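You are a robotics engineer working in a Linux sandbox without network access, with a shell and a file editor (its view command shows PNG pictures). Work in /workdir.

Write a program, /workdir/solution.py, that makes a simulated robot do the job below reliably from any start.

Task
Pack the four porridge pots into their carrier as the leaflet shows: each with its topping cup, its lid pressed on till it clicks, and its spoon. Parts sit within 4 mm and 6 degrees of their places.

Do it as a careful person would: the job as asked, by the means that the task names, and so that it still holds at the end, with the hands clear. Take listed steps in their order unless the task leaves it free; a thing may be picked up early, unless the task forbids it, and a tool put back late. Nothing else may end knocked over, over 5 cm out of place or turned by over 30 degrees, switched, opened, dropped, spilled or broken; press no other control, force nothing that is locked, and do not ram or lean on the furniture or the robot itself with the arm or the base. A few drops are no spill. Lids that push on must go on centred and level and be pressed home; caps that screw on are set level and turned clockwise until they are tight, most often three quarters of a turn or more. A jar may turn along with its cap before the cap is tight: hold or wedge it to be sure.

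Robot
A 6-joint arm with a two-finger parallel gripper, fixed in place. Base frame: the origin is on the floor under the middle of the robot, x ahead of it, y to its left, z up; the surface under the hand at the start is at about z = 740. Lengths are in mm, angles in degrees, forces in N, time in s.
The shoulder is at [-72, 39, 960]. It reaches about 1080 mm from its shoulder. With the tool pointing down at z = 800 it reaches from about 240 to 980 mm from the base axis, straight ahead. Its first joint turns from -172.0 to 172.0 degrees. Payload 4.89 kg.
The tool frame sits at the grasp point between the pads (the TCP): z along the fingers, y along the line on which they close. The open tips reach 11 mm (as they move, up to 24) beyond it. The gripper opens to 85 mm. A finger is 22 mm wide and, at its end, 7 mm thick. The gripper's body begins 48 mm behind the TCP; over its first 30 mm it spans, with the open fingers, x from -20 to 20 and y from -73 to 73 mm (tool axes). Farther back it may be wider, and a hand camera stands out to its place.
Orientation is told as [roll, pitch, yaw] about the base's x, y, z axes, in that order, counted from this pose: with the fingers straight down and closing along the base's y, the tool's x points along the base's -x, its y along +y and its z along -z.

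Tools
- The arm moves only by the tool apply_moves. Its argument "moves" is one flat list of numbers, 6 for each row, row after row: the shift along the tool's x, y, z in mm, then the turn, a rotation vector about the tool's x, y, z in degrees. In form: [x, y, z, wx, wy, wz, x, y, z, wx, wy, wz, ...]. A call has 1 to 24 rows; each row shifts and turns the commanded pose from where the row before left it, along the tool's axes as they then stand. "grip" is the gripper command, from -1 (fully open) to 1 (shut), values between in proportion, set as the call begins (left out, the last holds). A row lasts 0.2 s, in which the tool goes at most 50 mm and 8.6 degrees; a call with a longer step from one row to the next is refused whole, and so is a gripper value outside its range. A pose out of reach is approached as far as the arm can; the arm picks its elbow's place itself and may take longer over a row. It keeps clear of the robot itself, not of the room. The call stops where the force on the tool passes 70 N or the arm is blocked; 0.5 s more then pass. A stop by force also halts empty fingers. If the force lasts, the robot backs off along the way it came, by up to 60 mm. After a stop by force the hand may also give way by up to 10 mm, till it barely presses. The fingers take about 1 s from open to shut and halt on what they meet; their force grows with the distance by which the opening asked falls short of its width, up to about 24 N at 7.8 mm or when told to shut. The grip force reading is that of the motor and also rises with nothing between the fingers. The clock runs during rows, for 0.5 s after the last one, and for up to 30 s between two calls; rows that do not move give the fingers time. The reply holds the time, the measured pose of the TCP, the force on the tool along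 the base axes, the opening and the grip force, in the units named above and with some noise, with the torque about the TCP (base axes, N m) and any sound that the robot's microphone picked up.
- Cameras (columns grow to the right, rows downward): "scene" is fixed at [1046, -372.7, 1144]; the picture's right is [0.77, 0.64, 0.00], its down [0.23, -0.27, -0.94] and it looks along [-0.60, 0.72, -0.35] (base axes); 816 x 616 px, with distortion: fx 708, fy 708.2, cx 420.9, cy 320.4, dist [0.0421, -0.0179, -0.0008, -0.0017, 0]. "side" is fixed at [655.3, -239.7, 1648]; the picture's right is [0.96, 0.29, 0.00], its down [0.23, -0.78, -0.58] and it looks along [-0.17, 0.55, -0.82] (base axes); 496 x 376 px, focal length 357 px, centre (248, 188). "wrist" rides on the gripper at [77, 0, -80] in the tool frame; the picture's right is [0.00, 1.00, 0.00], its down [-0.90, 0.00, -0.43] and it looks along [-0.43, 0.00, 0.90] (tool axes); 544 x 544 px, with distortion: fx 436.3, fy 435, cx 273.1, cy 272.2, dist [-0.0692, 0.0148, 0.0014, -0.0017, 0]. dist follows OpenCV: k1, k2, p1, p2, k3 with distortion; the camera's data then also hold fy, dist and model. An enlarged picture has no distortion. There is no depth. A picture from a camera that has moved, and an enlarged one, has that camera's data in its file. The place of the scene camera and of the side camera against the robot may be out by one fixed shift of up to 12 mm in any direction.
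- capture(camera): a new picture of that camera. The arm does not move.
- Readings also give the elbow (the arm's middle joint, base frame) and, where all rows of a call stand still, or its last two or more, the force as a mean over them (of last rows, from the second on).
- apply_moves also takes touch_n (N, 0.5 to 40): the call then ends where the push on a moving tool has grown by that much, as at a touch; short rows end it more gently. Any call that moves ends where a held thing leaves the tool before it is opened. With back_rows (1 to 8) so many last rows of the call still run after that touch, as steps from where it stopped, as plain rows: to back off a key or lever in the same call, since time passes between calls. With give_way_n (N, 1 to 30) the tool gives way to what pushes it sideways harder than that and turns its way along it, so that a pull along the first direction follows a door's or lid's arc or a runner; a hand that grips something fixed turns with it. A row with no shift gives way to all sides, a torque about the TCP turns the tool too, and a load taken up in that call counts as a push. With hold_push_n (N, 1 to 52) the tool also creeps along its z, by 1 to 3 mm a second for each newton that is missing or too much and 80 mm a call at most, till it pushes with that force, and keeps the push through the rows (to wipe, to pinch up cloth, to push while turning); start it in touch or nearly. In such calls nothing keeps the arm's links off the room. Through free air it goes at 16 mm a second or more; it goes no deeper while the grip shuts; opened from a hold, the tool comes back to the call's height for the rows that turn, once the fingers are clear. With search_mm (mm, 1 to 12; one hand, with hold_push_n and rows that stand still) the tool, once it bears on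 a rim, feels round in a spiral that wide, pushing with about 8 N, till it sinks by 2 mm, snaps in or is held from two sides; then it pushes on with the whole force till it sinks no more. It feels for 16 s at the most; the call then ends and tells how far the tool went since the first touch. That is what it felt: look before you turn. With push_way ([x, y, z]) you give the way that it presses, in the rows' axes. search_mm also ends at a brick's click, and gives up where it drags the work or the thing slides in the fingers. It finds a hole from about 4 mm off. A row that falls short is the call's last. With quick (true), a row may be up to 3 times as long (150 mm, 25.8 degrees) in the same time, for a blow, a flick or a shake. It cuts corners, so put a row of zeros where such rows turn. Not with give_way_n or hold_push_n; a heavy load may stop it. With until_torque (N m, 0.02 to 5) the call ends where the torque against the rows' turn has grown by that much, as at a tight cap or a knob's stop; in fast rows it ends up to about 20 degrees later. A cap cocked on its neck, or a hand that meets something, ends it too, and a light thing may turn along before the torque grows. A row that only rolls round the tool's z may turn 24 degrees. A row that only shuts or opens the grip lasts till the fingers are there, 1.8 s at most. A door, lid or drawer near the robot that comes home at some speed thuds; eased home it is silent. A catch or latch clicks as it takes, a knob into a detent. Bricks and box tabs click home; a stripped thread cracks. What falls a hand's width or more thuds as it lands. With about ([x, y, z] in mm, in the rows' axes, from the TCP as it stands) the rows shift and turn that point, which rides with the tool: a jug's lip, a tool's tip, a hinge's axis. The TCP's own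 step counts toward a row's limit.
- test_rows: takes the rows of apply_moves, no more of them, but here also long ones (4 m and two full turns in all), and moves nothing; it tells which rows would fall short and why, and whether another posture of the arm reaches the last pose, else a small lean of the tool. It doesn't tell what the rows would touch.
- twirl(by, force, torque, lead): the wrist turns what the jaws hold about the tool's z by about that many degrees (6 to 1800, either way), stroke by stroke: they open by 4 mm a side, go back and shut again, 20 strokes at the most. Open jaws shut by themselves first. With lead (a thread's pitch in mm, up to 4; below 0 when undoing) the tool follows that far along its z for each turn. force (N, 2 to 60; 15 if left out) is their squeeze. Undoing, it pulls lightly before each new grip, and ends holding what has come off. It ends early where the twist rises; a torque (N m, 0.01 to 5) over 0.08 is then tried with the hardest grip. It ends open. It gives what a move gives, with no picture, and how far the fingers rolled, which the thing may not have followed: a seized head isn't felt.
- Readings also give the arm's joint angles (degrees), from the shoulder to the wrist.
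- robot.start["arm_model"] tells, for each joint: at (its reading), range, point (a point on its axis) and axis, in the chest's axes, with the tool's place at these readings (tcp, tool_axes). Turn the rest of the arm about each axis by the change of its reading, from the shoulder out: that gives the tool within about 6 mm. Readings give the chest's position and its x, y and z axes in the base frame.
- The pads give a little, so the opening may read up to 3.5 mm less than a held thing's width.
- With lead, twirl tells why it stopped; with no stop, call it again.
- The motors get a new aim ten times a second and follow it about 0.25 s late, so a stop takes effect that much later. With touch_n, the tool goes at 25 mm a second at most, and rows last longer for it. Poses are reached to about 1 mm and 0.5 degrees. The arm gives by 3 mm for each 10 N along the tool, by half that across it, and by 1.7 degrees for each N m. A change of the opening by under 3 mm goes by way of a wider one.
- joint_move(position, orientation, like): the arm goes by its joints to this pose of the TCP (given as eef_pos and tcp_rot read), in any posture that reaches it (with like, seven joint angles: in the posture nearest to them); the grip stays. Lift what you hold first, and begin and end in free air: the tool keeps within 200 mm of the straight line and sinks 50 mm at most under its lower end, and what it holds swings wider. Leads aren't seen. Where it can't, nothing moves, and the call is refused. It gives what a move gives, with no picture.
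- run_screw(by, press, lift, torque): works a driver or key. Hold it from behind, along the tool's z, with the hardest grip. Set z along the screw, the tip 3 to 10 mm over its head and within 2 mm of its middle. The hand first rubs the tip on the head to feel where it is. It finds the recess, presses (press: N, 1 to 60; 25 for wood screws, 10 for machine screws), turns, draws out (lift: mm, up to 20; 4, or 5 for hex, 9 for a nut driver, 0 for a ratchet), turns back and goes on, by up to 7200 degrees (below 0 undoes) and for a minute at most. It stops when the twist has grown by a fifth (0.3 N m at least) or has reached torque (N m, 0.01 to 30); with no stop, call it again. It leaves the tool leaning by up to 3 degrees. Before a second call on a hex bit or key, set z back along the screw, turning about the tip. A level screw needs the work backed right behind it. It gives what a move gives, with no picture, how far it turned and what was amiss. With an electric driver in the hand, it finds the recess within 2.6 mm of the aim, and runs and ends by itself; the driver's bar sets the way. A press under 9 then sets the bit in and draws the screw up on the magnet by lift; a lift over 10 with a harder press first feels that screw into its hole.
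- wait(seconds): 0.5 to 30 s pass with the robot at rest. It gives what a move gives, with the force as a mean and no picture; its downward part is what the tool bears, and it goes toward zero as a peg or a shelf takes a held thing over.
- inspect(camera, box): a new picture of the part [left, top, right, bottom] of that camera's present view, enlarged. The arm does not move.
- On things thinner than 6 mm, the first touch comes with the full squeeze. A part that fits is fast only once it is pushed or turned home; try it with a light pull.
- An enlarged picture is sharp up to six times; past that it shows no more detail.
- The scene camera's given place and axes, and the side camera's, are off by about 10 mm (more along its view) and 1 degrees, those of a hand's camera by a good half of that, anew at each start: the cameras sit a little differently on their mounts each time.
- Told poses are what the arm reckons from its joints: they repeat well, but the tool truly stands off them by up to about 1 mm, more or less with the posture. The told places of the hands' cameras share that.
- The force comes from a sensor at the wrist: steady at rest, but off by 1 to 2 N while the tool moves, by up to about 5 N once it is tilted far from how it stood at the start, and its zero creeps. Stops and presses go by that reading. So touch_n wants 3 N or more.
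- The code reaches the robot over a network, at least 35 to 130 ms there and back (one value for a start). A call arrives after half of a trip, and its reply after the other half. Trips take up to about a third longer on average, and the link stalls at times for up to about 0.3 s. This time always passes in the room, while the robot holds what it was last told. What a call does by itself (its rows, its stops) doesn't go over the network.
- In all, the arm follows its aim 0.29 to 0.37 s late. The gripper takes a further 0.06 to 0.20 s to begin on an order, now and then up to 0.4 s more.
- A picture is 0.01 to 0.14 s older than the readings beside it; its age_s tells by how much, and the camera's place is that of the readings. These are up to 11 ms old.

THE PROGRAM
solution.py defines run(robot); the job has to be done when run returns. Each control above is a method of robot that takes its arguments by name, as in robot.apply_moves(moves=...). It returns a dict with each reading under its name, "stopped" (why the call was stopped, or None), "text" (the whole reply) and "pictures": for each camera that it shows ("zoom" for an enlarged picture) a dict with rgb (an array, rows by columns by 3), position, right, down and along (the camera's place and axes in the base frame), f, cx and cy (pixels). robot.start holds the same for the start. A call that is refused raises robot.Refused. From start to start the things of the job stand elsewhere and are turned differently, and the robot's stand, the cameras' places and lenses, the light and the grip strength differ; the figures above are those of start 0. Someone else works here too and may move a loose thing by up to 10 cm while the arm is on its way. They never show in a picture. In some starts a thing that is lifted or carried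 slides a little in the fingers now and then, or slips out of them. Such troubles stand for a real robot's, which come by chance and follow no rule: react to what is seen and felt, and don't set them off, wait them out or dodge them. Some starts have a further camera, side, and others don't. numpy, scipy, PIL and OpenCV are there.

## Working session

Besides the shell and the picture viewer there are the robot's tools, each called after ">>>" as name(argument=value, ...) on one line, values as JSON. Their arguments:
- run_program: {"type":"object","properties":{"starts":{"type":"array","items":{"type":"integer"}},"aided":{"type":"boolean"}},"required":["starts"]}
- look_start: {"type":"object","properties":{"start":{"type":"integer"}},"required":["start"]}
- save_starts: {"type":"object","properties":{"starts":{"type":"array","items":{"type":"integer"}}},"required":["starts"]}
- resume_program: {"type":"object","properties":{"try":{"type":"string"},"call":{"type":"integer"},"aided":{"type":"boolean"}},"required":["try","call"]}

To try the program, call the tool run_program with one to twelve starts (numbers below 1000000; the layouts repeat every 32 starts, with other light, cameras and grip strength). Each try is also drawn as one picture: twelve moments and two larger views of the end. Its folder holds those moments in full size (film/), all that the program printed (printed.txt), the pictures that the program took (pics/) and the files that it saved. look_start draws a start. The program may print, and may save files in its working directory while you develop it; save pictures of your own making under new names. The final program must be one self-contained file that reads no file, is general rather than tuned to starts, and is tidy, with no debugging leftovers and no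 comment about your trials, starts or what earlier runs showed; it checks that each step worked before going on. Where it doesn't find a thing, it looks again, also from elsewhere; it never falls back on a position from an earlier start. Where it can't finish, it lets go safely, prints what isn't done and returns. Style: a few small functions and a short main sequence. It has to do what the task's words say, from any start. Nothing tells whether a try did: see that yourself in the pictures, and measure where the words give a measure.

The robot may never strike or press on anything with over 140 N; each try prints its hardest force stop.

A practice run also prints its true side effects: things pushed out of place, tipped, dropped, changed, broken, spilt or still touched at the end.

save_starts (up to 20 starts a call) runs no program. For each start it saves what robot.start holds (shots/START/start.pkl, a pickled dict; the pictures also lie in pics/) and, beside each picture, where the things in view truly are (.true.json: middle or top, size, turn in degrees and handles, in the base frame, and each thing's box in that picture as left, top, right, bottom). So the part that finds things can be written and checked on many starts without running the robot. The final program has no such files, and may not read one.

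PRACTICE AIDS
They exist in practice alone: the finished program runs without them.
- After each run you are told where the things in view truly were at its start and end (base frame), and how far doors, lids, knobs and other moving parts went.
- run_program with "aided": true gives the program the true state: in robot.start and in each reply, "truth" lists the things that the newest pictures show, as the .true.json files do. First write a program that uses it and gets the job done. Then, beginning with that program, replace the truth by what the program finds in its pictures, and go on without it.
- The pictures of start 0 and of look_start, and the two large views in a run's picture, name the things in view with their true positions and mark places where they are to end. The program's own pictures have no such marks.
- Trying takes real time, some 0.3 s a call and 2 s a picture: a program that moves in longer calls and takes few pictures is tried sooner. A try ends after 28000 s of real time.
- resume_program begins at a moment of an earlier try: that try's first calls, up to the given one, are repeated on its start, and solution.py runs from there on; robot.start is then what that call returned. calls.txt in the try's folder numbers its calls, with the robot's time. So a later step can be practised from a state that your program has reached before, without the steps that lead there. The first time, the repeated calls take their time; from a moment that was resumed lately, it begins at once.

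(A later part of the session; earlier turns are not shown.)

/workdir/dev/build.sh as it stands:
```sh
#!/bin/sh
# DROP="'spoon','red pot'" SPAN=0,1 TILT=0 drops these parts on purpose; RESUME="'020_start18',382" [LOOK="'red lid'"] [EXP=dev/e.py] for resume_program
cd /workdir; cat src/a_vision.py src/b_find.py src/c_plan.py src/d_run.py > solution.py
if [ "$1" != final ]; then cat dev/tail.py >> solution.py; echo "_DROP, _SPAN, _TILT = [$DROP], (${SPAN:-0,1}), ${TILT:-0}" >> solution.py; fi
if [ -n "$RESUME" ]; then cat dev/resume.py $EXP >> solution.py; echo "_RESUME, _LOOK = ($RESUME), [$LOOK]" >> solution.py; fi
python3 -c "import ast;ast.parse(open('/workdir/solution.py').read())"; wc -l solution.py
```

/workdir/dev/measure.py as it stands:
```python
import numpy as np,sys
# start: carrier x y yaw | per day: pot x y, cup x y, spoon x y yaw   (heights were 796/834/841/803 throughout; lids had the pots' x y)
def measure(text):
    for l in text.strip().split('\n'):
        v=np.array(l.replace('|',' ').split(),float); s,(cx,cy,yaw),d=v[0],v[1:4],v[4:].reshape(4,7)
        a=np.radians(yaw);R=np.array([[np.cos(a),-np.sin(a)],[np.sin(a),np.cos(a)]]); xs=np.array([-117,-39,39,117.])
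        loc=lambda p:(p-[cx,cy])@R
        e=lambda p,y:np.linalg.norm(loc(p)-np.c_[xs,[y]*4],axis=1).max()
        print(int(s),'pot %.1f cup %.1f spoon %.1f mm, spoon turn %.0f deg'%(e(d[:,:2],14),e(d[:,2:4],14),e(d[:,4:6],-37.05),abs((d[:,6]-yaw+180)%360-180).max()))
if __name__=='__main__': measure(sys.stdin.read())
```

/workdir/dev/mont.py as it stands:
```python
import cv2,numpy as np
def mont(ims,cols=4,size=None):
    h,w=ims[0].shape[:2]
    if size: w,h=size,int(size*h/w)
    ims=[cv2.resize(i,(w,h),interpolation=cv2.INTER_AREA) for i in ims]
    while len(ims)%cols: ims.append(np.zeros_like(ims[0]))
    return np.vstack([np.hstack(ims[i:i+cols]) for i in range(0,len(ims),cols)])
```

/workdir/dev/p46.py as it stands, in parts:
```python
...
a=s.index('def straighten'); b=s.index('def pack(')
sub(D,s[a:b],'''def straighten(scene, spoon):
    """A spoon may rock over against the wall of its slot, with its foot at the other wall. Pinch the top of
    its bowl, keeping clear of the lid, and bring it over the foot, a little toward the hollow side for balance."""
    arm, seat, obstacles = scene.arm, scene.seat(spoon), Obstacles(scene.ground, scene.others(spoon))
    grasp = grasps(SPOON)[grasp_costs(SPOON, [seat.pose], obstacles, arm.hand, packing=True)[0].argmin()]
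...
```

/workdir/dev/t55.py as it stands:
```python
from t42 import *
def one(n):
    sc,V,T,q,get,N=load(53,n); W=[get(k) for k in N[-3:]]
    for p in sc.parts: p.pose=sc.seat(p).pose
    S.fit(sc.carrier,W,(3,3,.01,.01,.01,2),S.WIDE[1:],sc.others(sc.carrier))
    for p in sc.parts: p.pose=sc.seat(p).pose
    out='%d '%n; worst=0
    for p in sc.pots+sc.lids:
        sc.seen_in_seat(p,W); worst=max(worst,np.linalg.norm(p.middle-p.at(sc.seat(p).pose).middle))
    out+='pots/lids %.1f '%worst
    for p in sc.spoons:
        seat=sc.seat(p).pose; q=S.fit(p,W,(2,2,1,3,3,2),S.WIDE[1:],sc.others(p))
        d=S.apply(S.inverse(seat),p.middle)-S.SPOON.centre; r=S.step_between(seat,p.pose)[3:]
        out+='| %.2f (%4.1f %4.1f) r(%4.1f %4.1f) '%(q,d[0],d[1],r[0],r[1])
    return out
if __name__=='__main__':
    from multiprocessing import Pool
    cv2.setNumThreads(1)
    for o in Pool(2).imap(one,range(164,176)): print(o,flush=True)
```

>>> resume_program(try="053_start172", call=336)

```text
start 172: the program ran to its end; ended at 955 s after 106 calls; force stops 0; side effects: none; picture: runs/055_start172/film.png
truly, at the start (base frame, mm): pot carrier middle [650.0, 499.0, 756.0], turned -136.0 degrees; porridge pot middle [554.0, 870.0, 782.0], turned 78.0 degrees; hazelnut cup middle [575.0, 591.0, 754.0], turned 17.0 degrees; porridge spoon middle [340.0, 609.0, 804.0], turned -44.0 degrees; porridge pot middle [489.0, 778.0, 792.0], turned -43.0 degrees; chocolate cup middle [918.0, 185.0, 754.0], turned -90.0 degrees; porridge spoon middle [268.0, 679.0, 804.0], turned -44.0 degrees; porridge pot middle [431.0, 949.0, 787.0], turned -72.0 degrees; raspberry cup middle [213.0, 739.0, 760.0], turned 175.0 degrees; porridge spoon middle [708.0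, 252.0, 804.0], turned -45.0 degrees; porridge pot middle [291.0, 843.0, 782.0], turned -71.0 degrees; banana cup middle [965.0, 347.0, 764.0], turned 37.0 degrees; porridge spoon middle [778.0, 182.0, 804.0], turned -45.0 degrees; pot lid middle [616.0, 275.0, 750.0], turned -73.0 degrees; pot lid middle [827.0, 514.0, 750.0], turned -67.0 degrees; pot lid middle [774.0, 103.0, 750.0], turned 117.0 degrees
truly, at the end (base frame, mm): pot carrier middle [650.0, 499.0, 756.0], turned -136.0 degrees; porridge pot middle [744.0, 571.0, 796.0], turned 30.0 degrees; hazelnut cup middle [744.0, 571.0, 834.0], turned -1.0 degrees; porridge spoon middle [708.0, 608.0, 803.0], turned -136.0 degrees; porridge pot middle [688.0, 517.0, 796.0], turned -60.0 degrees; chocolate cup middle [688.0, 517.0, 834.0], turned -67.0 degrees; porridge spoon middle [652.0, 554.0, 803.0], turned -135.0 degrees; porridge pot middle [632.0, 462.0, 796.0], turned -46.0 degrees; raspberry cup middle [632.0, 462.0, 834.0], turned 126.0 degrees; porridge spoon middle [595.0, 500.0, 803.0], turned -136.0 degrees; porridge pot middle [577.0, 408.0, 796.0], turned -107.0 degrees; banana cup middle [577.0, 408.0, 834.0], turned 52.0 degrees; porridge spoon middle [539.0, 445.0, 803.0], turned -137.0 degrees; pot lid middle [744.0, 571.0, 841.0], turned -49.0 degrees; pot lid middle [688.0, 517.0, 841.0], turned -114.0 degrees; pot lid middle [632.0, 462.0, 841.0], turned 132.0 degrees
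R 16 (4.2 0.1) r(0.0 4.4) | (-1.0 -0.5) r(0.0 0.2) | (0.5 -0.8) r(-0.1 -0.3) | (-1.6 -0.3) r(-0.0 -0.6) |
R 16 (0.3 -0.4) r(-0.1 -0.1) | (-0.2 -0.1) r(0.1 -0.0) | (1.2 -0.4) r(-0.2 -0.5) | (0.4 -0.2) r(-0.3 0.0) |
INJECT (-4, 0)
R 16 (0.8 3.6) r(-5.4 -1.0) | (-0.2 -0.1) r(0.0 -0.1) | (1.1 -0.5) r(0.1 -0.6) | (0.5 -0.2) r(-0.1 -0.1) |
R 16 (-0.6 -1.0) r(-0.3 -0.8) | (-0.8 -0.4) r(-0.3 0.0) | (0.5 -0.7) r(-0.0 -0.5) | (0.0 -0.2) r(-0.1 -0.3) |
INJECT (4, 0)
R 16 (-0.9 -0.6) r(-0.2 -0.2) | (-0.6 -0.5) r(-0.2 -0.6) | (0.6 -0.7) r(0.0 -0.7) | (0.2 -0.3) r(-0.2 -0.6) |
INJECT (0, -6)
R 16 (-5.2 -0.0) r(-0.8 -5.6) | (-0.9 -0.4) r(0.0 0.2) | (0.5 -0.8) r(-0.2 -0.4) | (-0.5 -0.2) r(-0.1 0.5) |
R 16 (1.3 -0.8) r(0.0 -0.2) | (-0.7 -0.4) r(-0.1 -0.1) | (0.6 -0.4) r(0.4 -0.6) | (-0.0 0.1) r(0.1 0.0) |
INJECT (-4, 6)
R 16 (4.1 3.0) r(-5.3 3.5) | (-0.7 -0.3) r(0.1 0.0) | (0.7 -0.7) r(-0.4 -0.5) | (0.1 0.1) r(-0.1 -0.2) |
R 16 (0.7 -0.8) r(0.0 -0.1) | (-0.1 -0.5) r(0.1 -0.1) | (1.3 -0.6) r(0.8 -0.7) | (-0.1 -1.1) r(-0.6 0.7) |
16
```

```bash
cd /workdir && sh dev/build.sh final && rm -rf src_v10 && cp -r src src_v10 && cp solution.py src_v10/final.py && awk 'length>130' solution.py | head; grep -n -i "debug\|truth\|open(\|imwrite\|pickle" solution.py; tail -30 solution.py
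```

```text
1566 solution.py
def pack_step(scene, parts):
    """One step of the leaflet: the upright parts first, and in a second round those that were left over."""
    for part in sorted(parts, key=lambda part: part.pose is None or part.tilt > 30) * 2:
        if part not in scene.packed and all(earlier in scene.packed for earlier in scene.beneath(part)):
            attempt(scene, part)


def finish(scene):
    """Look everything over, and again after each spoon that had to be stood upright."""
    scene.review()
    for spoon in scene.spoons * 3:
        if spoon in scene.packed and not scene.within(spoon, 3.2, 2.5):
            with suppress(Setback):
                straighten(scene, spoon)
            scene.review()
    scene.packed = [part for part in scene.packed if part.shape is not SPOON or scene.within(part, 4, 6)]


def run(robot):
    scene = Scene(Arm(robot))
    try:
        scene.survey()
        for parts in (scene.pots, scene.cups, scene.lids, scene.spoons):
            pack_step(scene, parts)
        finish(scene)
    except Setback as setback:
        print(f"Setback: {setback}.")
    for part in scene.parts:
        if part not in scene.packed:
            print(f"Not done: the {part} isn't packed.")
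```

>>> run_program(starts=[176,177,178,179,180,181,182,183,184,185,186,187])

```text
start 176: the program ran to its end; ended at 658 s after 322 calls; force stops 0; side effects: none; picture: runs/056_start176/film.png
truly, at the start (base frame, mm): pot carrier middle [569.0, 538.0, 756.0], turned -45.0 degrees; porridge pot middle [211.0, 704.0, 792.0], turned -130.0 degrees; hazelnut cup middle [325.0, 639.0, 764.0], turned 46.0 degrees; porridge spoon middle [250.0, 603.0, 804.0], turned -43.0 degrees; porridge pot middle [171.0, 807.0, 782.0], turned 128.0 degrees; chocolate cup middle [484.0, 436.0, 754.0], turned -173.0 degrees; porridge spoon middle [176.0, 671.0, 804.0], turned -43.0 degrees; porridge pot middle [333.0, 896.0, 792.0], turned 136.0 degrees; raspberry cup middle [308.0, 546.0, 760.0], turned -102.0 degrees; porridge spoon middle [637.0, 252.0, 804.0], turned -45.0 degrees; porridge pot middle [461.0, 877.0, 767.0], turned -56.0 degrees; banana cup middle [386.0, 500.0, 754.0], turned -107.0 degrees; porridge spoon middle [708.0, 182.0, 804.0], turned -45.0 degrees; pot lid middle [909.0, 421.0, 750.0], turned -135.0 degrees; pot lid middle [964.0, 292.0, 750.0], turned 101.0 degrees; pot lid middle [720.0, 365.0, 760.0], turned 100.0 degrees
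truly, at the end (base frame, mm): pot carrier middle [569.0, 538.0, 756.0], turned -45.0 degrees; porridge pot middle [498.0, 631.0, 796.0], turned -156.0 degrees; hazelnut cup middle [497.0, 630.0, 834.0], turned 14.0 degrees; porridge spoon middle [460.0, 594.0, 803.0], turned -46.0 degrees; porridge pot middle [552.0, 576.0, 796.0], turned 142.0 degrees; chocolate cup middle [552.0, 576.0, 834.0], turned -168.0 degrees; porridge spoon middle [515.0, 539.0, 803.0], turned -45.0 degrees; porridge pot middle [606.0, 520.0, 796.0], turned 151.0 degrees; raspberry cup middle [606.0, 520.0, 834.0], turned -107.0 degrees; porridge spoon middle [571.0, 485.0, 803.0], turned -47.0 degrees; porridge pot middle [662.0, 465.0, 796.0], turned -112.0 degrees; banana cup middle [662.0, 465.0, 834.0], turned -122.0 degrees; porridge spoon middle [626.0, 429.0, 803.0], turned -45.0 degrees; pot lid middle [498.0, 631.0, 841.0], turned -50.0 degrees; pot lid middle [552.0, 576.0, 841.0], turned 86.0 degrees; pot lid middle [606.0, 520.0, 841.0], turned 115.0 degrees
Setback: the blue pot slipped out of the fingers.

start 177: the program ran to its end; ended at 645 s after 312 calls; force stops 0; side effects: none; picture: runs/056_start177/film.png
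truly, at the start (base frame, mm): pot carrier middle [572.0, 448.0, 756.0], turned -141.0 degrees; porridge pot middle [470.0, 704.0, 792.0], turned -127.0 degrees; hazelnut cup middle [262.0, 497.0, 754.0], turned -134.0 degrees; porridge spoon middle [248.0, 570.0, 804.0], turned -45.0 degrees; porridge pot middle [400.0, 892.0, 782.0], turned -159.0 degrees; chocolate cup middle [798.0, 405.0, 764.0], turned -120.0 degrees; porridge spoon middle [177.0, 641.0, 804.0], turned -45.0 degrees; porridge pot middle [316.0, 757.0, 792.0], turned -74.0 degrees; raspberry cup middle [244.0, 695.0, 764.0], turned 72.0 degrees; porridge spoon middle [602.0, 217.0, 804.0], turned -45.0 degrees; porridge pot middle [446.0, 585.0, 782.0], turned -127.0 degrees; banana cup middle [767.0, 13.0, 754.0], turned 106.0 degrees; porridge spoon middle [672.0, 146.0, 804.0], turned -45.0 degrees; pot lid middle [636.0, 273.0, 760.0], turned 58.0 degrees; pot lid middle [801.0, 200.0, 760.0], turned -128.0 degrees; pot lid middle [916.0, 345.0, 750.0], turned -78.0 degrees
truly, at the end (base frame, mm): pot carrier middle [572.0, 448.0, 756.0], turned -141.0 degrees; porridge pot middle [673.0, 509.0, 796.0], turned -149.0 degrees; hazelnut cup middle [674.0, 509.0, 834.0], turned -166.0 degrees; porridge spoon middle [640.0, 551.0, 803.0], turned -141.0 degrees; porridge pot middle [612.0, 462.0, 796.0], turned 169.0 degrees; chocolate cup middle [612.0, 463.0, 834.0], turned -112.0 degrees; porridge spoon middle [578.0, 502.0, 803.0], turned -141.0 degrees; porridge pot middle [550.0, 414.0, 796.0], turned -105.0 degrees; raspberry cup middle [551.0, 414.0, 834.0], turned 40.0 degrees; porridge spoon middle [518.0, 453.0, 803.0], turned -142.0 degrees; porridge pot middle [490.0,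 365.0, 796.0], turned -150.0 degrees; banana cup middle [489.0, 366.0, 834.0], turned 144.0 degrees; porridge spoon middle [457.0, 404.0, 803.0], turned -141.0 degrees; pot lid middle [673.0, 509.0, 841.0], turned 87.0 degrees; pot lid middle [612.0, 462.0, 841.0], turned -99.0 degrees; pot lid middle [550.0, 414.0, 841.0], turned -79.0 degrees

start 178: the program ran to its end; ended at 589 s after 299 calls; force stops 0; side effects: none; picture: runs/056_start178/film.png
truly, at the start (base frame, mm): pot carrier middle [463.0, 574.0, 756.0], turned -45.0 degrees; porridge pot middle [265.0, 487.0, 782.0], turned 65.0 degrees; hazelnut cup middle [297.0, 752.0, 764.0], turned 132.0 degrees; porridge spoon middle [179.0, 641.0, 804.0], turned -39.0 degrees; porridge pot middle [149.0, 843.0, 792.0], turned 32.0 degrees; chocolate cup middle [745.0, 299.0, 764.0], turned -11.0 degrees; porridge spoon middle [102.0, 703.0, 804.0], turned -39.0 degrees; porridge pot middle [255.0, 933.0, 792.0], turned -25.0 degrees; raspberry cup middle [300.0, 594.0, 754.0], turned 122.0 degrees; porridge spoon middle [531.0, 288.0, 804.0], turned -45.0 degrees; porridge pot middle [337.0, 841.0, 792.0], turned -9.0 degrees; banana cup middle [513.0, 226.0, 754.0], turned -64.0 degrees; porridge spoon middle [602.0, 217.0, 804.0], turned -45.0 degrees; pot lid middle [636.0, 566.0, 750.0], turned 28.0 degrees; pot lid middle [460.0, 370.0, 750.0], turned 155.0 degrees; pot lid middle [566.0, 340.0, 760.0], turned 145.0 degrees
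truly, at the end (base frame, mm): pot carrier middle [463.0, 574.0, 756.0], turned -45.0 degrees; porridge pot middle [391.0, 667.0, 796.0], turned 71.0 degrees; hazelnut cup middle [391.0, 667.0, 834.0], turned 127.0 degrees; porridge spoon middle [354.0, 630.0, 803.0], turned -46.0 degrees; porridge pot middle [445.0, 612.0, 796.0], turned 38.0 degrees; chocolate cup middle [444.0, 612.0, 834.0], turned 14.0 degrees; porridge spoon middle [410.0, 575.0, 803.0], turned -45.0 degrees; porridge pot middle [501.0, 556.0, 796.0], turned -50.0 degrees; raspberry cup middle [501.0, 555.0, 834.0], turned 148.0 degrees; porridge spoon middle [463.0, 520.0, 803.0], turned -45.0 degrees; porridge pot middle [555.0, 501.0, 796.0], turned -44.0 degrees; banana cup middle [555.0, 502.0, 834.0], turned 1.0 degrees; porridge spoon middle [519.0, 464.0, 803.0], turned -45.0 degrees; pot lid middle [391.0, 667.0, 841.0], turned 53.0 degrees; pot lid middle [445.0, 612.0, 841.0], turned -81.0 degrees; pot lid middle [501.0, 556.0, 841.0], turned 140.0 degrees

start 179: the program ran to its end; ended at 685 s after 322 calls; force stops 0; side effects: none; picture: runs/056_start179/film.png
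truly, at the start (base frame, mm): pot carrier middle [503.0, 613.0, 756.0], turned -48.0 degrees; porridge pot middle [583.0, 699.0, 782.0], turned -78.0 degrees; hazelnut cup middle [279.0, 721.0, 764.0], turned -135.0 degrees; porridge spoon middle [213.0, 677.0, 804.0], turned -45.0 degrees; porridge pot middle [260.0, 588.0, 782.0], turned -9.0 degrees; chocolate cup middle [737.0, 207.0, 759.0], turned 164.0 degrees; porridge spoon middle [142.0, 747.0, 804.0], turned -45.0 degrees; porridge pot middle [258.0, 882.0, 792.0], turned -176.0 degrees; raspberry cup middle [135.0, 958.0, 754.0], turned -46.0 degrees; porridge spoon middle [583.0, 320.0, 804.0], turned -50.0 degrees; porridge pot middle [350.0, 930.0, 792.0], turned -75.0 degrees; banana cup middle [340.0, 518.0, 754.0], turned -175.0 degrees; porridge spoon middle [647.0, 243.0, 804.0], turned -50.0 degrees; pot lid middle [511.0, 340.0, 755.0], turned 52.0 degrees; pot lid middle [804.0, 257.0, 756.0], turned 50.0 degrees; pot lid middle [856.0, 420.0, 760.0], turned -62.0 degrees
truly, at the end (base frame, mm): pot carrier middle [503.0, 613.0, 756.0], turned -48.0 degrees; porridge pot middle [434.0, 710.0, 796.0], turned -74.0 degrees; hazelnut cup middle [434.0, 710.0, 834.0], turned 52.0 degrees; porridge spoon middle [397.0, 675.0, 803.0], turned -48.0 degrees; porridge pot middle [486.0, 652.0, 796.0], turned 13.0 degrees; chocolate cup middle [487.0, 652.0, 834.0], turned -125.0 degrees; porridge spoon middle [448.0, 617.0, 803.0], turned -48.0 degrees; porridge pot middle [540.0, 595.0, 796.0], turned 167.0 degrees; raspberry cup middle [541.0, 595.0, 834.0], turned -84.0 degrees; porridge spoon middle [502.0, 559.0, 803.0], turned -48.0 degrees; porridge pot middle [593.0, 536.0, 796.0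], turned -62.0 degrees; banana cup middle [593.0, 537.0, 834.0], turned 177.0 degrees; porridge spoon middle [553.0, 502.0, 803.0], turned -48.0 degrees; pot lid middle [434.0, 710.0, 841.0], turned 114.0 degrees; pot lid middle [486.0, 652.0, 841.0], turned 83.0 degrees; pot lid middle [540.0, 595.0, 841.0], turned -29.0 degrees
Setback: the hazelnut cup slipped out of the fingers.

start 180: the program ran to its end; ended at 686 s after 327 calls; force stops 0; side effects: none; picture: runs/056_start180/film.png
truly, at the start (base frame, mm): pot carrier middle [534.0, 573.0, 756.0], turned -45.0 degrees; porridge pot middle [401.0, 489.0, 782.0], turned -72.0 degrees; hazelnut cup middle [266.0, 707.0, 764.0], turned 48.0 degrees; porridge spoon middle [248.0, 641.0, 804.0], turned -45.0 degrees; porridge pot middle [393.0, 597.0, 767.0], turned -129.0 degrees; chocolate cup middle [820.0, 231.0, 754.0], turned 111.0 degrees; porridge spoon middle [177.0, 712.0, 804.0], turned -45.0 degrees; porridge pot middle [317.0, 980.0, 787.0], turned -180.0 degrees; raspberry cup middle [70.0, 794.0, 754.0], turned 142.0 degrees; porridge spoon middle [607.0, 288.0, 804.0], turned -44.0 degrees; porridge pot middle [405.0, 844.0, 792.0], turned -168.0 degrees; banana cup middle [713.0, 410.0, 764.0], turned 112.0 degrees; porridge spoon middle [679.0, 218.0, 804.0], turned -44.0 degrees; pot lid middle [766.0, 506.0, 760.0], turned 48.0 degrees; pot lid middle [717.0, 133.0, 755.0], turned -116.0 degrees; pot lid middle [888.0, 403.0, 760.0], turned 77.0 degrees
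truly, at the end (base frame, mm): pot carrier middle [534.0, 573.0, 756.0], turned -45.0 degrees; porridge pot middle [461.0, 666.0, 796.0], turned -57.0 degrees; hazelnut cup middle [461.0, 666.0, 834.0], turned 23.0 degrees; porridge spoon middle [424.0, 631.0, 803.0], turned -45.0 degrees; porridge pot middle [516.0, 611.0, 796.0], turned -109.0 degrees; chocolate cup middle [516.0, 611.0, 834.0], turned 146.0 degrees; porridge spoon middle [481.0, 574.0, 803.0], turned -45.0 degrees; porridge pot middle [571.0, 557.0, 796.0], turned 146.0 degrees; raspberry cup middle [571.0, 557.0, 834.0], turned 97.0 degrees; porridge spoon middle [536.0, 520.0, 803.0], turned -46.0 degrees; porridge pot middle [627.0, 502.0, 796.0], turned 157.0 degrees; banana cup middle [627.0, 502.0, 834.0], turned 117.0 degrees; porridge spoon middle [590.0, 465.0, 803.0], turned -46.0 degrees; pot lid middle [461.0, 666.0, 841.0], turned 73.0 degrees; pot lid middle [516.0, 611.0, 841.0], turned -71.0 degrees; pot lid middle [571.0, 557.0, 841.0], turned 82.0 degrees

start 181: the program ran to its end; ended at 722 s after 353 calls; force stops 0; side effects: none; picture: runs/056_start181/film.png
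truly, at the start (base frame, mm): pot carrier middle [392.0, 574.0, 756.0], turned -45.0 degrees; porridge pot middle [404.0, 723.0, 782.0], turned -78.0 degrees; hazelnut cup middle [306.0, 920.0, 754.0], turned 66.0 degrees; porridge spoon middle [103.0, 645.0, 804.0], turned -42.0 degrees; porridge pot middle [98.0, 941.0, 782.0], turned 17.0 degrees; chocolate cup middle [574.0, 333.0, 764.0], turned -106.0 degrees; porridge spoon middle [29.0, 712.0, 804.0], turned -42.0 degrees; porridge pot middle [-56.0, 760.0, 787.0], turned 72.0 degrees; raspberry cup middle [217.0, 585.0, 754.0], turned 154.0 degrees; porridge spoon middle [462.0, 256.0, 804.0], turned -43.0 degrees; porridge pot middle [278.0, 477.0, 782.0], turned -175.0 degrees; banana cup middle [338.0, 388.0, 754.0], turned -154.0 degrees; porridge spoon middle [535.0, 188.0, 804.0], turned -43.0 degrees; pot lid middle [740.0, 484.0, 750.0], turned -135.0 degrees; pot lid middle [736.0, 351.0, 760.0], turned -120.0 degrees; pot lid middle [572.0, 567.0, 750.0], turned 79.0 degrees
truly, at the end (base frame, mm): pot carrier middle [392.0, 574.0, 756.0], turned -45.0 degrees; porridge pot middle [319.0, 667.0, 796.0], turned -83.0 degrees; hazelnut cup middle [319.0, 667.0, 834.0], turned 131.0 degrees; porridge spoon middle [283.0, 628.0, 803.0], turned -46.0 degrees; porridge pot middle [375.0, 611.0, 796.0], turned 22.0 degrees; chocolate cup middle [375.0, 612.0, 834.0], turned -83.0 degrees; porridge spoon middle [338.0, 576.0, 803.0], turned -45.0 degrees; porridge pot middle [430.0, 556.0, 796.0], turned 155.0 degrees; raspberry cup middle [431.0, 557.0, 834.0], turned 130.0 degrees; porridge spoon middle [393.0, 520.0, 803.0], turned -46.0 degrees; porridge pot middle [486.0, 501.0, 796.0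], turned 108.0 degrees; banana cup middle [485.0, 501.0, 834.0], turned -155.0 degrees; porridge spoon middle [449.0, 464.0, 803.0], turned -46.0 degrees; pot lid middle [319.0, 667.0, 841.0], turned -121.0 degrees; pot lid middle [375.0, 611.0, 841.0], turned -85.0 degrees; pot lid middle [430.0, 556.0, 841.0], turned 64.0 degrees
Setback: the green pot slipped out of the fingers.
Setback: the blue pot slipped out of the fingers.

start 182: the program ran to its end; ended at 672 s after 330 calls; force stops 0; side effects: none; picture: runs/056_start182/film.png
truly, at the start (base frame, mm): pot carrier middle [358.0, 543.0, 756.0], turned -42.0 degrees; porridge pot middle [229.0, 924.0, 782.0], turned 74.0 degrees; hazelnut cup middle [-58.0, 738.0, 759.0], turned 170.0 degrees; porridge spoon middle [71.0, 606.0, 804.0], turned -45.0 degrees; porridge pot middle [37.0, 774.0, 792.0], turned -81.0 degrees; chocolate cup middle [709.0, 400.0, 754.0], turned -130.0 degrees; porridge spoon middle [0.0, 677.0, 804.0], turned -45.0 degrees; porridge pot middle [166.0, 788.0, 792.0], turned -55.0 degrees; raspberry cup middle [232.0, 481.0, 754.0], turned -2.0 degrees; porridge spoon middle [425.0, 252.0, 804.0], turned -45.0 degrees; porridge pot middle [455.0, 608.0, 782.0], turned 66.0 degrees; banana cup middle [373.0, 308.0, 761.0], turned -1.0 degrees; porridge spoon middle [496.0, 182.0, 804.0], turned -45.0 degrees; pot lid middle [402.0, 190.0, 750.0], turned 136.0 degrees; pot lid middle [481.0, 282.0, 760.0], turned -49.0 degrees; pot lid middle [622.0, 161.0, 750.0], turned -40.0 degrees
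truly, at the end (base frame, mm): pot carrier middle [358.0, 543.0, 756.0], turned -42.0 degrees; porridge pot middle [280.0, 633.0, 796.0], turned 61.0 degrees; hazelnut cup middle [280.0, 633.0, 834.0], turned 135.0 degrees; porridge spoon middle [247.0, 593.0, 803.0], turned -42.0 degrees; porridge pot middle [340.0, 580.0, 796.0], turned -72.0 degrees; chocolate cup middle [340.0, 579.0, 834.0], turned -102.0 degrees; porridge spoon middle [304.0, 542.0, 803.0], turned -42.0 degrees; porridge pot middle [397.0, 527.0, 796.0], turned -77.0 degrees; raspberry cup middle [397.0, 528.0, 834.0], turned -14.0 degrees; porridge spoon middle [361.0, 489.0, 803.0], turned -43.0 degrees; porridge pot middle [453.0, 476.0, 796.0], turned 60.0 degrees; banana cup middle [454.0, 477.0, 834.0], turned 3.0 degrees; porridge spoon middle [419.0, 438.0, 803.0], turned -42.0 degrees; pot lid middle [280.0, 633.0, 841.0], turned -167.0 degrees; pot lid middle [340.0, 580.0, 841.0], turned -11.0 degrees; pot lid middle [397.0, 527.0, 841.0], turned 37.0 degrees
Setback: the green lid slipped out of the fingers.

start 183: the program ran to its end; ended at 637 s after 309 calls; force stops 0; side effects: none; picture: runs/056_start183/film.png
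truly, at the start (base frame, mm): pot carrier middle [583.0, 551.0, 756.0], turned -45.0 degrees; porridge pot middle [272.0, 881.0, 782.0], turned 40.0 degrees; hazelnut cup middle [458.0, 454.0, 754.0], turned -40.0 degrees; porridge spoon middle [283.0, 606.0, 804.0], turned -45.0 degrees; porridge pot middle [134.0, 735.0, 787.0], turned -24.0 degrees; chocolate cup middle [763.0, 260.0, 764.0], turned 166.0 degrees; porridge spoon middle [213.0, 677.0, 804.0], turned -45.0 degrees; porridge pot middle [390.0, 721.0, 792.0], turned 47.0 degrees; raspberry cup middle [190.0, 806.0, 754.0], turned 59.0 degrees; porridge spoon middle [637.0, 252.0, 804.0], turned -45.0 degrees; porridge pot middle [385.0, 537.0, 782.0], turned 54.0 degrees; banana cup middle [522.0, 341.0, 754.0], turned 86.0 degrees; porridge spoon middle [708.0, 182.0, 804.0], turned -45.0 degrees; pot lid middle [654.0, 333.0, 760.0], turned 51.0 degrees; pot lid middle [768.0, 108.0, 755.0], turned 117.0 degrees; pot lid middle [923.0, 377.0, 757.0], turned 171.0 degrees
truly, at the end (base frame, mm): pot carrier middle [583.0, 551.0, 756.0], turned -45.0 degrees; porridge pot middle [511.0, 645.0, 796.0], turned 14.0 degrees; hazelnut cup middle [511.0, 644.0, 834.0], turned -47.0 degrees; porridge spoon middle [474.0, 608.0, 803.0], turned -45.0 degrees; porridge pot middle [567.0, 588.0, 796.0], turned -19.0 degrees; chocolate cup middle [567.0, 589.0, 834.0], turned -173.0 degrees; porridge spoon middle [529.0, 554.0, 803.0], turned -45.0 degrees; porridge pot middle [620.0, 533.0, 796.0], turned 31.0 degrees; raspberry cup middle [620.0, 534.0, 834.0], turned 34.0 degrees; porridge spoon middle [583.0, 497.0, 803.0], turned -46.0 degrees; porridge pot middle [675.0, 478.0, 796.0], turned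 39.0 degrees; banana cup middle [675.0, 477.0, 834.0], turned 91.0 degrees; porridge spoon middle [639.0, 442.0, 803.0], turned -45.0 degrees; pot lid middle [511.0, 645.0, 841.0], turned 116.0 degrees; pot lid middle [567.0, 588.0, 841.0], turned 169.0 degrees; pot lid middle [620.0, 533.0, 841.0], turned -117.0 degrees
Setback: the hazelnut cup wasn't between the fingers.
Setback: the chocolate cup slipped out of the fingers.

start 184: the program ran to its end; ended at 661 s after 315 calls; force stops 0; side effects: none; picture: runs/056_start184/film.png
truly, at the start (base frame, mm): pot carrier middle [341.0, 453.0, 756.0], turned 149.0 degrees; porridge pot middle [426.0, 610.0, 782.0], turned -98.0 degrees; hazelnut cup middle [178.0, 696.0, 764.0], turned -161.0 degrees; porridge spoon middle [105.0, 610.0, 804.0], turned -47.0 degrees; porridge pot middle [170.0, 821.0, 792.0], turned 28.0 degrees; chocolate cup middle [603.0, 472.0, 760.0], turned 176.0 degrees; porridge spoon middle [37.0, 683.0, 804.0], turned -47.0 degrees; porridge pot middle [204.0, 950.0, 783.0], turned 105.0 degrees; raspberry cup middle [24.0, 786.0, 759.0], turned -131.0 degrees; porridge spoon middle [493.0, 243.0, 804.0], turned -44.0 degrees; porridge pot middle [347.0, 866.0, 767.0], turned 124.0 degrees; banana cup middle [563.0, 576.0, 754.0], turned 171.0 degrees; porridge spoon middle [564.0, 173.0, 804.0], turned -44.0 degrees; pot lid middle [780.0, 431.0, 750.0], turned 104.0 degrees; pot lid middle [700.0, 166.0, 750.0], turned 16.0 degrees; pot lid middle [797.0, 321.0, 757.0], turned -44.0 degrees
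truly, at the end (base frame, mm): pot carrier middle [341.0, 453.0, 756.0], turned 149.0 degrees; porridge pot middle [433.0, 380.0, 796.0], turned -119.0 degrees; hazelnut cup middle [432.0, 380.0, 834.0], turned 158.0 degrees; porridge spoon middle [460.0, 425.0, 803.0], turned 149.0 degrees; porridge pot middle [368.0, 420.0, 796.0], turned -42.0 degrees; chocolate cup middle [368.0, 420.0, 834.0], turned 173.0 degrees; porridge spoon middle [394.0, 465.0, 803.0], turned 149.0 degrees; porridge pot middle [299.0, 461.0, 796.0], turned 64.0 degrees; raspberry cup middle [298.0, 460.0, 834.0], turned -102.0 degrees; porridge spoon middle [327.0, 504.0, 803.0], turned 149.0 degrees; porridge pot middle [235.0, 502.0, 796.0], turned 170.0 degrees; banana cup middle [234.0, 502.0, 834.0], turned -170.0 degrees; porridge spoon middle [259.0, 546.0, 803.0], turned 148.0 degrees; pot lid middle [433.0, 380.0, 841.0], turned -178.0 degrees; pot lid middle [368.0, 420.0, 841.0], turned 55.0 degrees; pot lid middle [299.0, 461.0, 841.0], turned -6.0 degrees

start 185: the program ran to its end; ended at 643 s after 311 calls; force stops 0; side effects: none; picture: runs/056_start185/film.png
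truly, at the start (base frame, mm): pot carrier middle [392.0, 503.0, 756.0], turned -45.0 degrees; porridge pot middle [148.0, 673.0, 792.0], turned -169.0 degrees; hazelnut cup middle [265.0, 413.0, 754.0], turned 23.0 degrees; porridge spoon middle [93.0, 569.0, 804.0], turned -46.0 degrees; porridge pot middle [277.0, 884.0, 767.0], turned -59.0 degrees; chocolate cup middle [351.0, 369.0, 754.0], turned 72.0 degrees; porridge spoon middle [24.0, 642.0, 804.0], turned -46.0 degrees; porridge pot middle [57.0, 805.0, 787.0], turned 84.0 degrees; raspberry cup middle [168.0, 568.0, 764.0], turned -3.0 degrees; porridge spoon middle [460.0, 217.0, 804.0], turned -45.0 degrees; porridge pot middle [235.0, 735.0, 792.0], turned 52.0 degrees; banana cup middle [455.0, 304.0, 764.0], turned 123.0 degrees; porridge spoon middle [531.0, 146.0, 804.0], turned -45.0 degrees; pot lid middle [470.0, 587.0, 750.0], turned 102.0 degrees; pot lid middle [682.0, 215.0, 760.0], turned -22.0 degrees; pot lid middle [759.0, 356.0, 750.0], turned -68.0 degrees
truly, at the end (base frame, mm): pot carrier middle [392.0, 503.0, 756.0], turned -45.0 degrees; porridge pot middle [320.0, 596.0, 796.0], turned 176.0 degrees; hazelnut cup middle [319.0, 596.0, 834.0], turned 28.0 degrees; porridge spoon middle [284.0, 559.0, 803.0], turned -45.0 degrees; porridge pot middle [375.0, 541.0, 796.0], turned 85.0 degrees; chocolate cup middle [375.0, 541.0, 834.0], turned 77.0 degrees; porridge spoon middle [338.0, 503.0, 803.0], turned -45.0 degrees; porridge pot middle [430.0, 486.0, 796.0], turned 40.0 degrees; raspberry cup middle [430.0, 485.0, 834.0], turned 19.0 degrees; porridge spoon middle [393.0, 450.0, 803.0], turned -45.0 degrees; porridge pot middle [485.0, 429.0, 796.0], turned 67.0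 degrees; banana cup middle [486.0, 429.0, 834.0], turned 138.0 degrees; porridge spoon middle [449.0, 393.0, 803.0], turned -45.0 degrees; pot lid middle [320.0, 596.0, 841.0], turned 27.0 degrees; pot lid middle [375.0, 541.0, 841.0], turned 14.0 degrees; pot lid middle [430.0, 486.0, 841.0], turned 36.0 degrees

start 186: the program ran to its end; ended at 537 s after 278 calls; force stops 0; side effects: none; picture: runs/056_start186/film.png
truly, at the start (base frame, mm): pot carrier middle [755.0, -286.0, 756.0], turned -134.0 degrees; porridge pot middle [759.0, 28.0, 782.0], turned 58.0 degrees; hazelnut cup middle [729.0, -167.0, 754.0], turned -138.0 degrees; porridge spoon middle [818.0, -1.0, 804.0], turned -135.0 degrees; porridge pot middle [964.0, -152.0, 792.0], turned 89.0 degrees; chocolate cup middle [421.0, -621.0, 754.0], turned 171.0 degrees; porridge spoon middle [889.0, 70.0, 804.0], turned -135.0 degrees; porridge pot middle [1039.0, -6.0, 792.0], turned -55.0 degrees; raspberry cup middle [977.0, 147.0, 754.0], turned -71.0 degrees; porridge spoon middle [445.0, -366.0, 804.0], turned -134.0 degrees; porridge pot middle [899.0, -74.0, 792.0], turned -52.0 degrees; banana cup middle [674.0, -93.0, 754.0], turned 137.0 degrees; porridge spoon middle [376.0, -438.0, 804.0], turned -134.0 degrees; pot lid middle [891.0, -314.0, 750.0], turned 62.0 degrees; pot lid middle [599.0, -265.0, 750.0], turned -7.0 degrees; pot lid middle [606.0, -685.0, 750.0], turned 38.0 degrees
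truly, at the end (base frame, mm): pot carrier middle [755.0, -286.0, 756.0], turned -134.0 degrees; porridge pot middle [847.0, -211.0, 796.0], turned 44.0 degrees; hazelnut cup middle [847.0, -211.0, 834.0], turned -93.0 degrees; porridge spoon middle [811.0, -177.0, 803.0], turned -134.0 degrees; porridge pot middle [793.0, -267.0, 796.0], turned 106.0 degrees; chocolate cup middle [793.0, -268.0, 834.0], turned -143.0 degrees; porridge spoon middle [756.0, -231.0, 803.0], turned -133.0 degrees; porridge pot middle [738.0, -323.0, 796.0], turned -50.0 degrees; raspberry cup middle [738.0, -323.0, 834.0], turned -64.0 degrees; porridge spoon middle [701.0, -288.0, 803.0], turned -134.0 degrees; porridge pot middle [684.0, -380.0, 796.0], turned -76.0 degrees; banana cup middle [684.0, -380.0, 834.0], turned 123.0 degrees; porridge spoon middle [648.0, -344.0, 803.0], turned -134.0 degrees; pot lid middle [847.0, -211.0, 841.0], turned -12.0 degrees; pot lid middle [793.0, -267.0, 841.0], turned 9.0 degrees; pot lid middle [738.0, -323.0, 841.0], turned 54.0 degrees

start 187: the program ran to its end; ended at 645 s after 311 calls; force stops 0; side effects: none; picture: runs/056_start187/film.png
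truly, at the start (base frame, mm): pot carrier middle [500.0, 476.0, 756.0], turned -135.0 degrees; porridge pot middle [350.0, 523.0, 782.0], turned -62.0 degrees; hazelnut cup middle [76.0, 733.0, 754.0], turned 108.0 degrees; porridge spoon middle [248.0, 570.0, 804.0], turned -45.0 degrees; porridge pot middle [251.0, 848.0, 787.0], turned 152.0 degrees; chocolate cup middle [716.0, 48.0, 759.0], turned 63.0 degrees; porridge spoon middle [177.0, 641.0, 804.0], turned -45.0 degrees; porridge pot middle [371.0, 887.0, 782.0], turned -66.0 degrees; raspberry cup middle [428.0, 747.0, 764.0], turned 92.0 degrees; porridge spoon middle [601.0, 193.0, 804.0], turned -41.0 degrees; porridge pot middle [295.0, 630.0, 792.0], turned 171.0 degrees; banana cup middle [613.0, 267.0, 764.0], turned -25.0 degrees; porridge spoon middle [676.0, 126.0, 804.0], turned -41.0 degrees; pot lid middle [697.0, 341.0, 760.0], turned 111.0 degrees; pot lid middle [895.0, 255.0, 757.0], turned -17.0 degrees; pot lid middle [880.0, 412.0, 750.0], turned 10.0 degrees
truly, at the end (base frame, mm): pot carrier middle [500.0, 476.0, 756.0], turned -135.0 degrees; porridge pot middle [592.0, 550.0, 796.0], turned -77.0 degrees; hazelnut cup middle [592.0, 550.0, 834.0], turned 59.0 degrees; porridge spoon middle [556.0, 586.0, 803.0], turned -135.0 degrees; porridge pot middle [538.0, 493.0, 796.0], turned 66.0 degrees; chocolate cup middle [538.0, 493.0, 834.0], turned -171.0 degrees; porridge spoon middle [501.0, 530.0, 803.0], turned -135.0 degrees; porridge pot middle [483.0, 439.0, 796.0], turned -91.0 degrees; raspberry cup middle [483.0, 439.0, 834.0], turned 68.0 degrees; porridge spoon middle [446.0, 477.0, 803.0], turned -134.0 degrees; porridge pot middle [428.0, 383.0, 796.0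], turned 147.0 degrees; banana cup middle [428.0, 383.0, 834.0], turned -11.0 degrees; porridge spoon middle [391.0, 421.0, 803.0], turned -135.0 degrees; pot lid middle [592.0, 550.0, 841.0], turned -146.0 degrees; pot lid middle [538.0, 493.0, 841.0], turned 77.0 degrees; pot lid middle [483.0, 439.0, 841.0], turned 24.0 degrees
Setback: the red lid slipped out of the fingers.
```

>>> save_starts(starts=[176,177,178,179,180,181,182,183,184,185,186,187])

```text
shots/176: start.pkl, pics/000_scene.true.json, pics/000_wrist.true.json, pics/000_side.true.json
shots/177: start.pkl, pics/000_scene.true.json, pics/000_wrist.true.json, pics/000_side.true.json
shots/178: start.pkl, pics/000_scene.true.json, pics/000_wrist.true.json, pics/000_side.true.json
shots/179: start.pkl, pics/000_scene.true.json, pics/000_wrist.true.json, pics/000_side.true.json
shots/180: start.pkl, pics/000_scene.true.json, pics/000_wrist.true.json, pics/000_side.true.json
shots/181: start.pkl, pics/000_scene.true.json, pics/000_wrist.true.json, pics/000_side.true.json
shots/182: start.pkl, pics/000_scene.true.json, pics/000_wrist.true.json, pics/000_side.true.json
shots/183: start.pkl, pics/000_scene.true.json, pics/000_wrist.true.json, pics/000_side.true.json
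shots/184: start.pkl, pics/000_scene.true.json, pics/000_wrist.true.json, pics/000_side.true.json
shots/185: start.pkl, pics/000_scene.true.json, pics/000_wrist.true.json, pics/000_side.true.json
shots/186: start.pkl, pics/000_scene.true.json, pics/000_wrist.true.json, pics/000_side.true.json
shots/187: start.pkl, pics/000_scene.true.json, pics/000_wrist.true.json, pics/000_side.true.json
```

```bash
cd /workdir && python dev/measure.py <<'E'
176 569 538 -45 | 498 631 497 630 460 594 -46 | 552 576 552 576 515 539 -45 | 606 520 606 520 571 485 -47 | 662 465 662 465 626 429 -45
177 572 448 -141 | 673 509 674 509 640 551 -141 | 612 462 612 463 578 502 -141 | 550 414 551 414 518 453 -142 | 490 365 489 366 457 404 -141
178 463 574 -45 | 391 667 391 667 354 630 -46 | 445 612 444 612 410 575 -45 | 501 556 501 555 463 520 -45 | 555 501 555 502 519 464 -45
179 503 613 -48 | 434 710 434 710 397 675 -48 | 486 652 487 652 448 617 -48 | 540 595 541 595 502 559 -48 | 593 536 593 537 553 502 -48
180 534 573 -45 | 461 666 461 666 424 631 -45 | 516 611 516 611 481 574 -45 | 571 557 571 557 536 520 -46 | 627 502 627 502 590 465 -46
181 392 574 -45 | 319 667 319 667 283 628 -46 | 375 611 375 612 338 576 -45 | 430 556 431 557 393 520 -46 | 486 501 485 501 449 464 -46
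182 358 543 -42 | 280 633 280 633 247 593 -42 | 340 580 340 579 304 542 -42 | 397 527 397 528 361 489 -43 | 453 476 454 477 419 438 -42
183 583 551 -45 | 511 645 511 644 474 608 -45 | 567 588 567 589 529 554 -45 | 620 533 620 534 583 497 -46 | 675 478 675 477 639 442 -45
184 341 453 149 | 433 380 432 380 460 425 149 | 368 420 368 420 394 465 149 | 299 461 298 460 327 504 149 | 235 502 234 502 259 546 148
185 392 503 -45 | 320 596 319 596 284 559 -45 | 375 541 375 541 338 503 -45 | 430 486 430 485 393 450 -45 | 485 429 486 429 449 393 -45
186 755 -286 -134 | 847 -211 847 -211 811 -177 -134 | 793 -267 793 -268 756 -231 -133 | 738 -323 738 -323 701 -288 -134 | 684 -380 684 -380 648 -344 -134
187 500 476 -135 | 592 550 592 550 556 586 -135 | 538 493 538 493 501 530 -135 | 483 439 483 439 446 477 -134 | 428 383 428 383 391 421 -135
E
cd dev && sed -i 's/load(53,n)/load(56,n)/; s/range(164,176)/range(176,188)/' t55.py && timeout 550 python t55.py; cat > endm.py <<'E'
import sys,glob,cv2
from mont import mont
run,lo,hi=map(int,sys.argv[1:4]); ims=[]
for n in range(lo,hi+1):
    f=sorted(glob.glob('/workdir/runs/%03d_start%d/pics/*_wrist.png'%(run,n)))[-2]
    im=cv2.imread(f); cv2.putText(im,str(n),(8,30),0,1,(255,255,255),2); ims.append(im)
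cv2.imwrite('/workdir/view/a.png',mont(ims,4,480))
E
python endm.py 56 176 187
```

```text
176 pot 1.9 cup 1.0 spoon 1.0 mm, spoon turn 2 deg
177 pot 2.2 cup 2.9 spoon 1.2 mm, spoon turn 1 deg
178 pot 0.9 cup 1.4 spoon 1.4 mm, spoon turn 1 deg
179 pot 1.7 cup 2.2 spoon 1.4 mm, spoon turn 0 deg
180 pot 1.9 cup 1.9 spoon 1.8 mm, spoon turn 1 deg
181 pot 1.4 cup 1.7 spoon 2.5 mm, spoon turn 1 deg
182 pot 1.7 cup 1.9 spoon 1.4 mm, spoon turn 1 deg
183 pot 1.7 cup 1.8 spoon 1.6 mm, spoon turn 1 deg
184 pot 1.7 cup 2.6 spoon 1.3 mm, spoon turn 1 deg
185 pot 1.2 cup 1.8 spoon 1.4 mm, spoon turn 0 deg
186 pot 1.1 cup 0.9 spoon 1.6 mm, spoon turn 1 deg
187 pot 1.3 cup 1.3 spoon 2.4 mm, spoon turn 1 deg
176 pots/lids 1.1 | 0.72 ( 0.9 -0.2) r(-0.0 -0.6) | 0.69 ( 0.1 -0.9) r( 0.1 -0.1) | 0.74 ( 0.1  0.7) r( 0.1 -0.1) | 0.61 (-0.1 -0.8) r( 0.9 -0.1) 
177 pots/lids 1.3 | 0.77 (-0.4 -1.2) r( 0.1 -0.2) | 0.73 ( 0.5 -0.7) r( 0.6  0.4) | 0.72 (-0.2 -0.1) r( 0.9 -0.2) | 0.64 (-0.1 -0.1) r( 0.6 -0.6) 
178 pots/lids 1.0 | 0.77 (-0.6 -0.0) r( 0.1  0.5) | 0.76 ( 0.4  0.7) r( 0.1 -0.2) | 0.76 (-1.2 -0.4) r( 0.4 -0.3) | 0.67 ( 0.4  0.2) r( 0.6 -1.0) 
179 pots/lids 1.4 | 0.73 (-0.5  0.8) r(-0.1  0.0) | 0.67 (-0.5 -0.7) r( 0.3  0.2) | 0.68 ( 0.8  0.4) r( 0.2 -0.5) | 0.57 (-1.4 -0.8) r( 0.1  0.2) 
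180 pots/lids 1.1 | 0.77 (-0.8  0.1) r(-0.0  0.4) | 0.67 ( 1.3  0.0) r( 0.1 -0.5) | 0.77 ( 0.4  0.8) r( 0.3 -0.3) | 0.68 (-0.7  0.7) r( 0.3  0.5) 
181 pots/lids 1.1 | 0.73 ( 0.7 -0.8) r( 0.0  1.1) | 0.70 (-0.7  0.1) r( 0.1 -0.1) | 0.72 (-0.5 -0.3) r(-0.1  0.3) | 0.62 ( 0.1 -0.5) r( 0.2 -0.1) 
182 pots/lids 1.5 | 0.70 ( 0.4 -0.6) r( 0.1  1.5) | 0.73 ( 0.3  0.1) r(-0.1 -0.2) | 0.71 (-1.1 -0.5) r( 0.5 -0.2) | 0.57 (-1.0  0.3) r( 0.7 -0.5) 
183 pots/lids 1.2 | 0.74 ( 0.1  0.1) r( 0.1  0.9) | 0.71 (-0.8  0.4) r(-0.0 -0.2) | 0.70 (-0.8 -0.8) r(-0.1 -0.0) | 0.59 (-0.8 -0.4) r(-0.5  0.9) 
184 pots/lids 1.6 | 0.64 ( 0.3 -0.5) r( 0.8  0.6) | 0.60 (-0.7 -0.7) r( 0.5  1.1) | 0.71 (-0.5  0.9) r( 0.3  0.5) | 0.65 ( 2.1  0.3) r( 0.2  2.3) 
185 pots/lids 1.1 | 0.72 ( 0.8  0.4) r( 0.1  0.2) | 0.74 ( 0.4 -0.8) r( 0.2  0.0) | 0.79 (-1.1  0.3) r( 0.3 -0.2) | 0.63 ( 0.6 -0.8) r( 0.7 -0.7) 
186 pots/lids 0.9 | 0.74 (-0.3  2.2) r(-2.2 -0.2) | 0.73 (-0.3 -0.3) r(-0.2 -0.1) | 0.72 ( 0.0 -0.7) r(-0.1  0.2) | 0.61 (-0.7  0.7) r( 0.3  0.1) 
187 pots/lids 1.4 | 0.75 (-0.6 -0.3) r( 0.3  0.5) | 0.68 (-0.1  0.6) r( 0.9 -0.0) | 0.74 (-0.9 -0.3) r( 1.1 -0.6) | 0.64 (-0.6 -0.1) r( 0.7 -0.2) 
```

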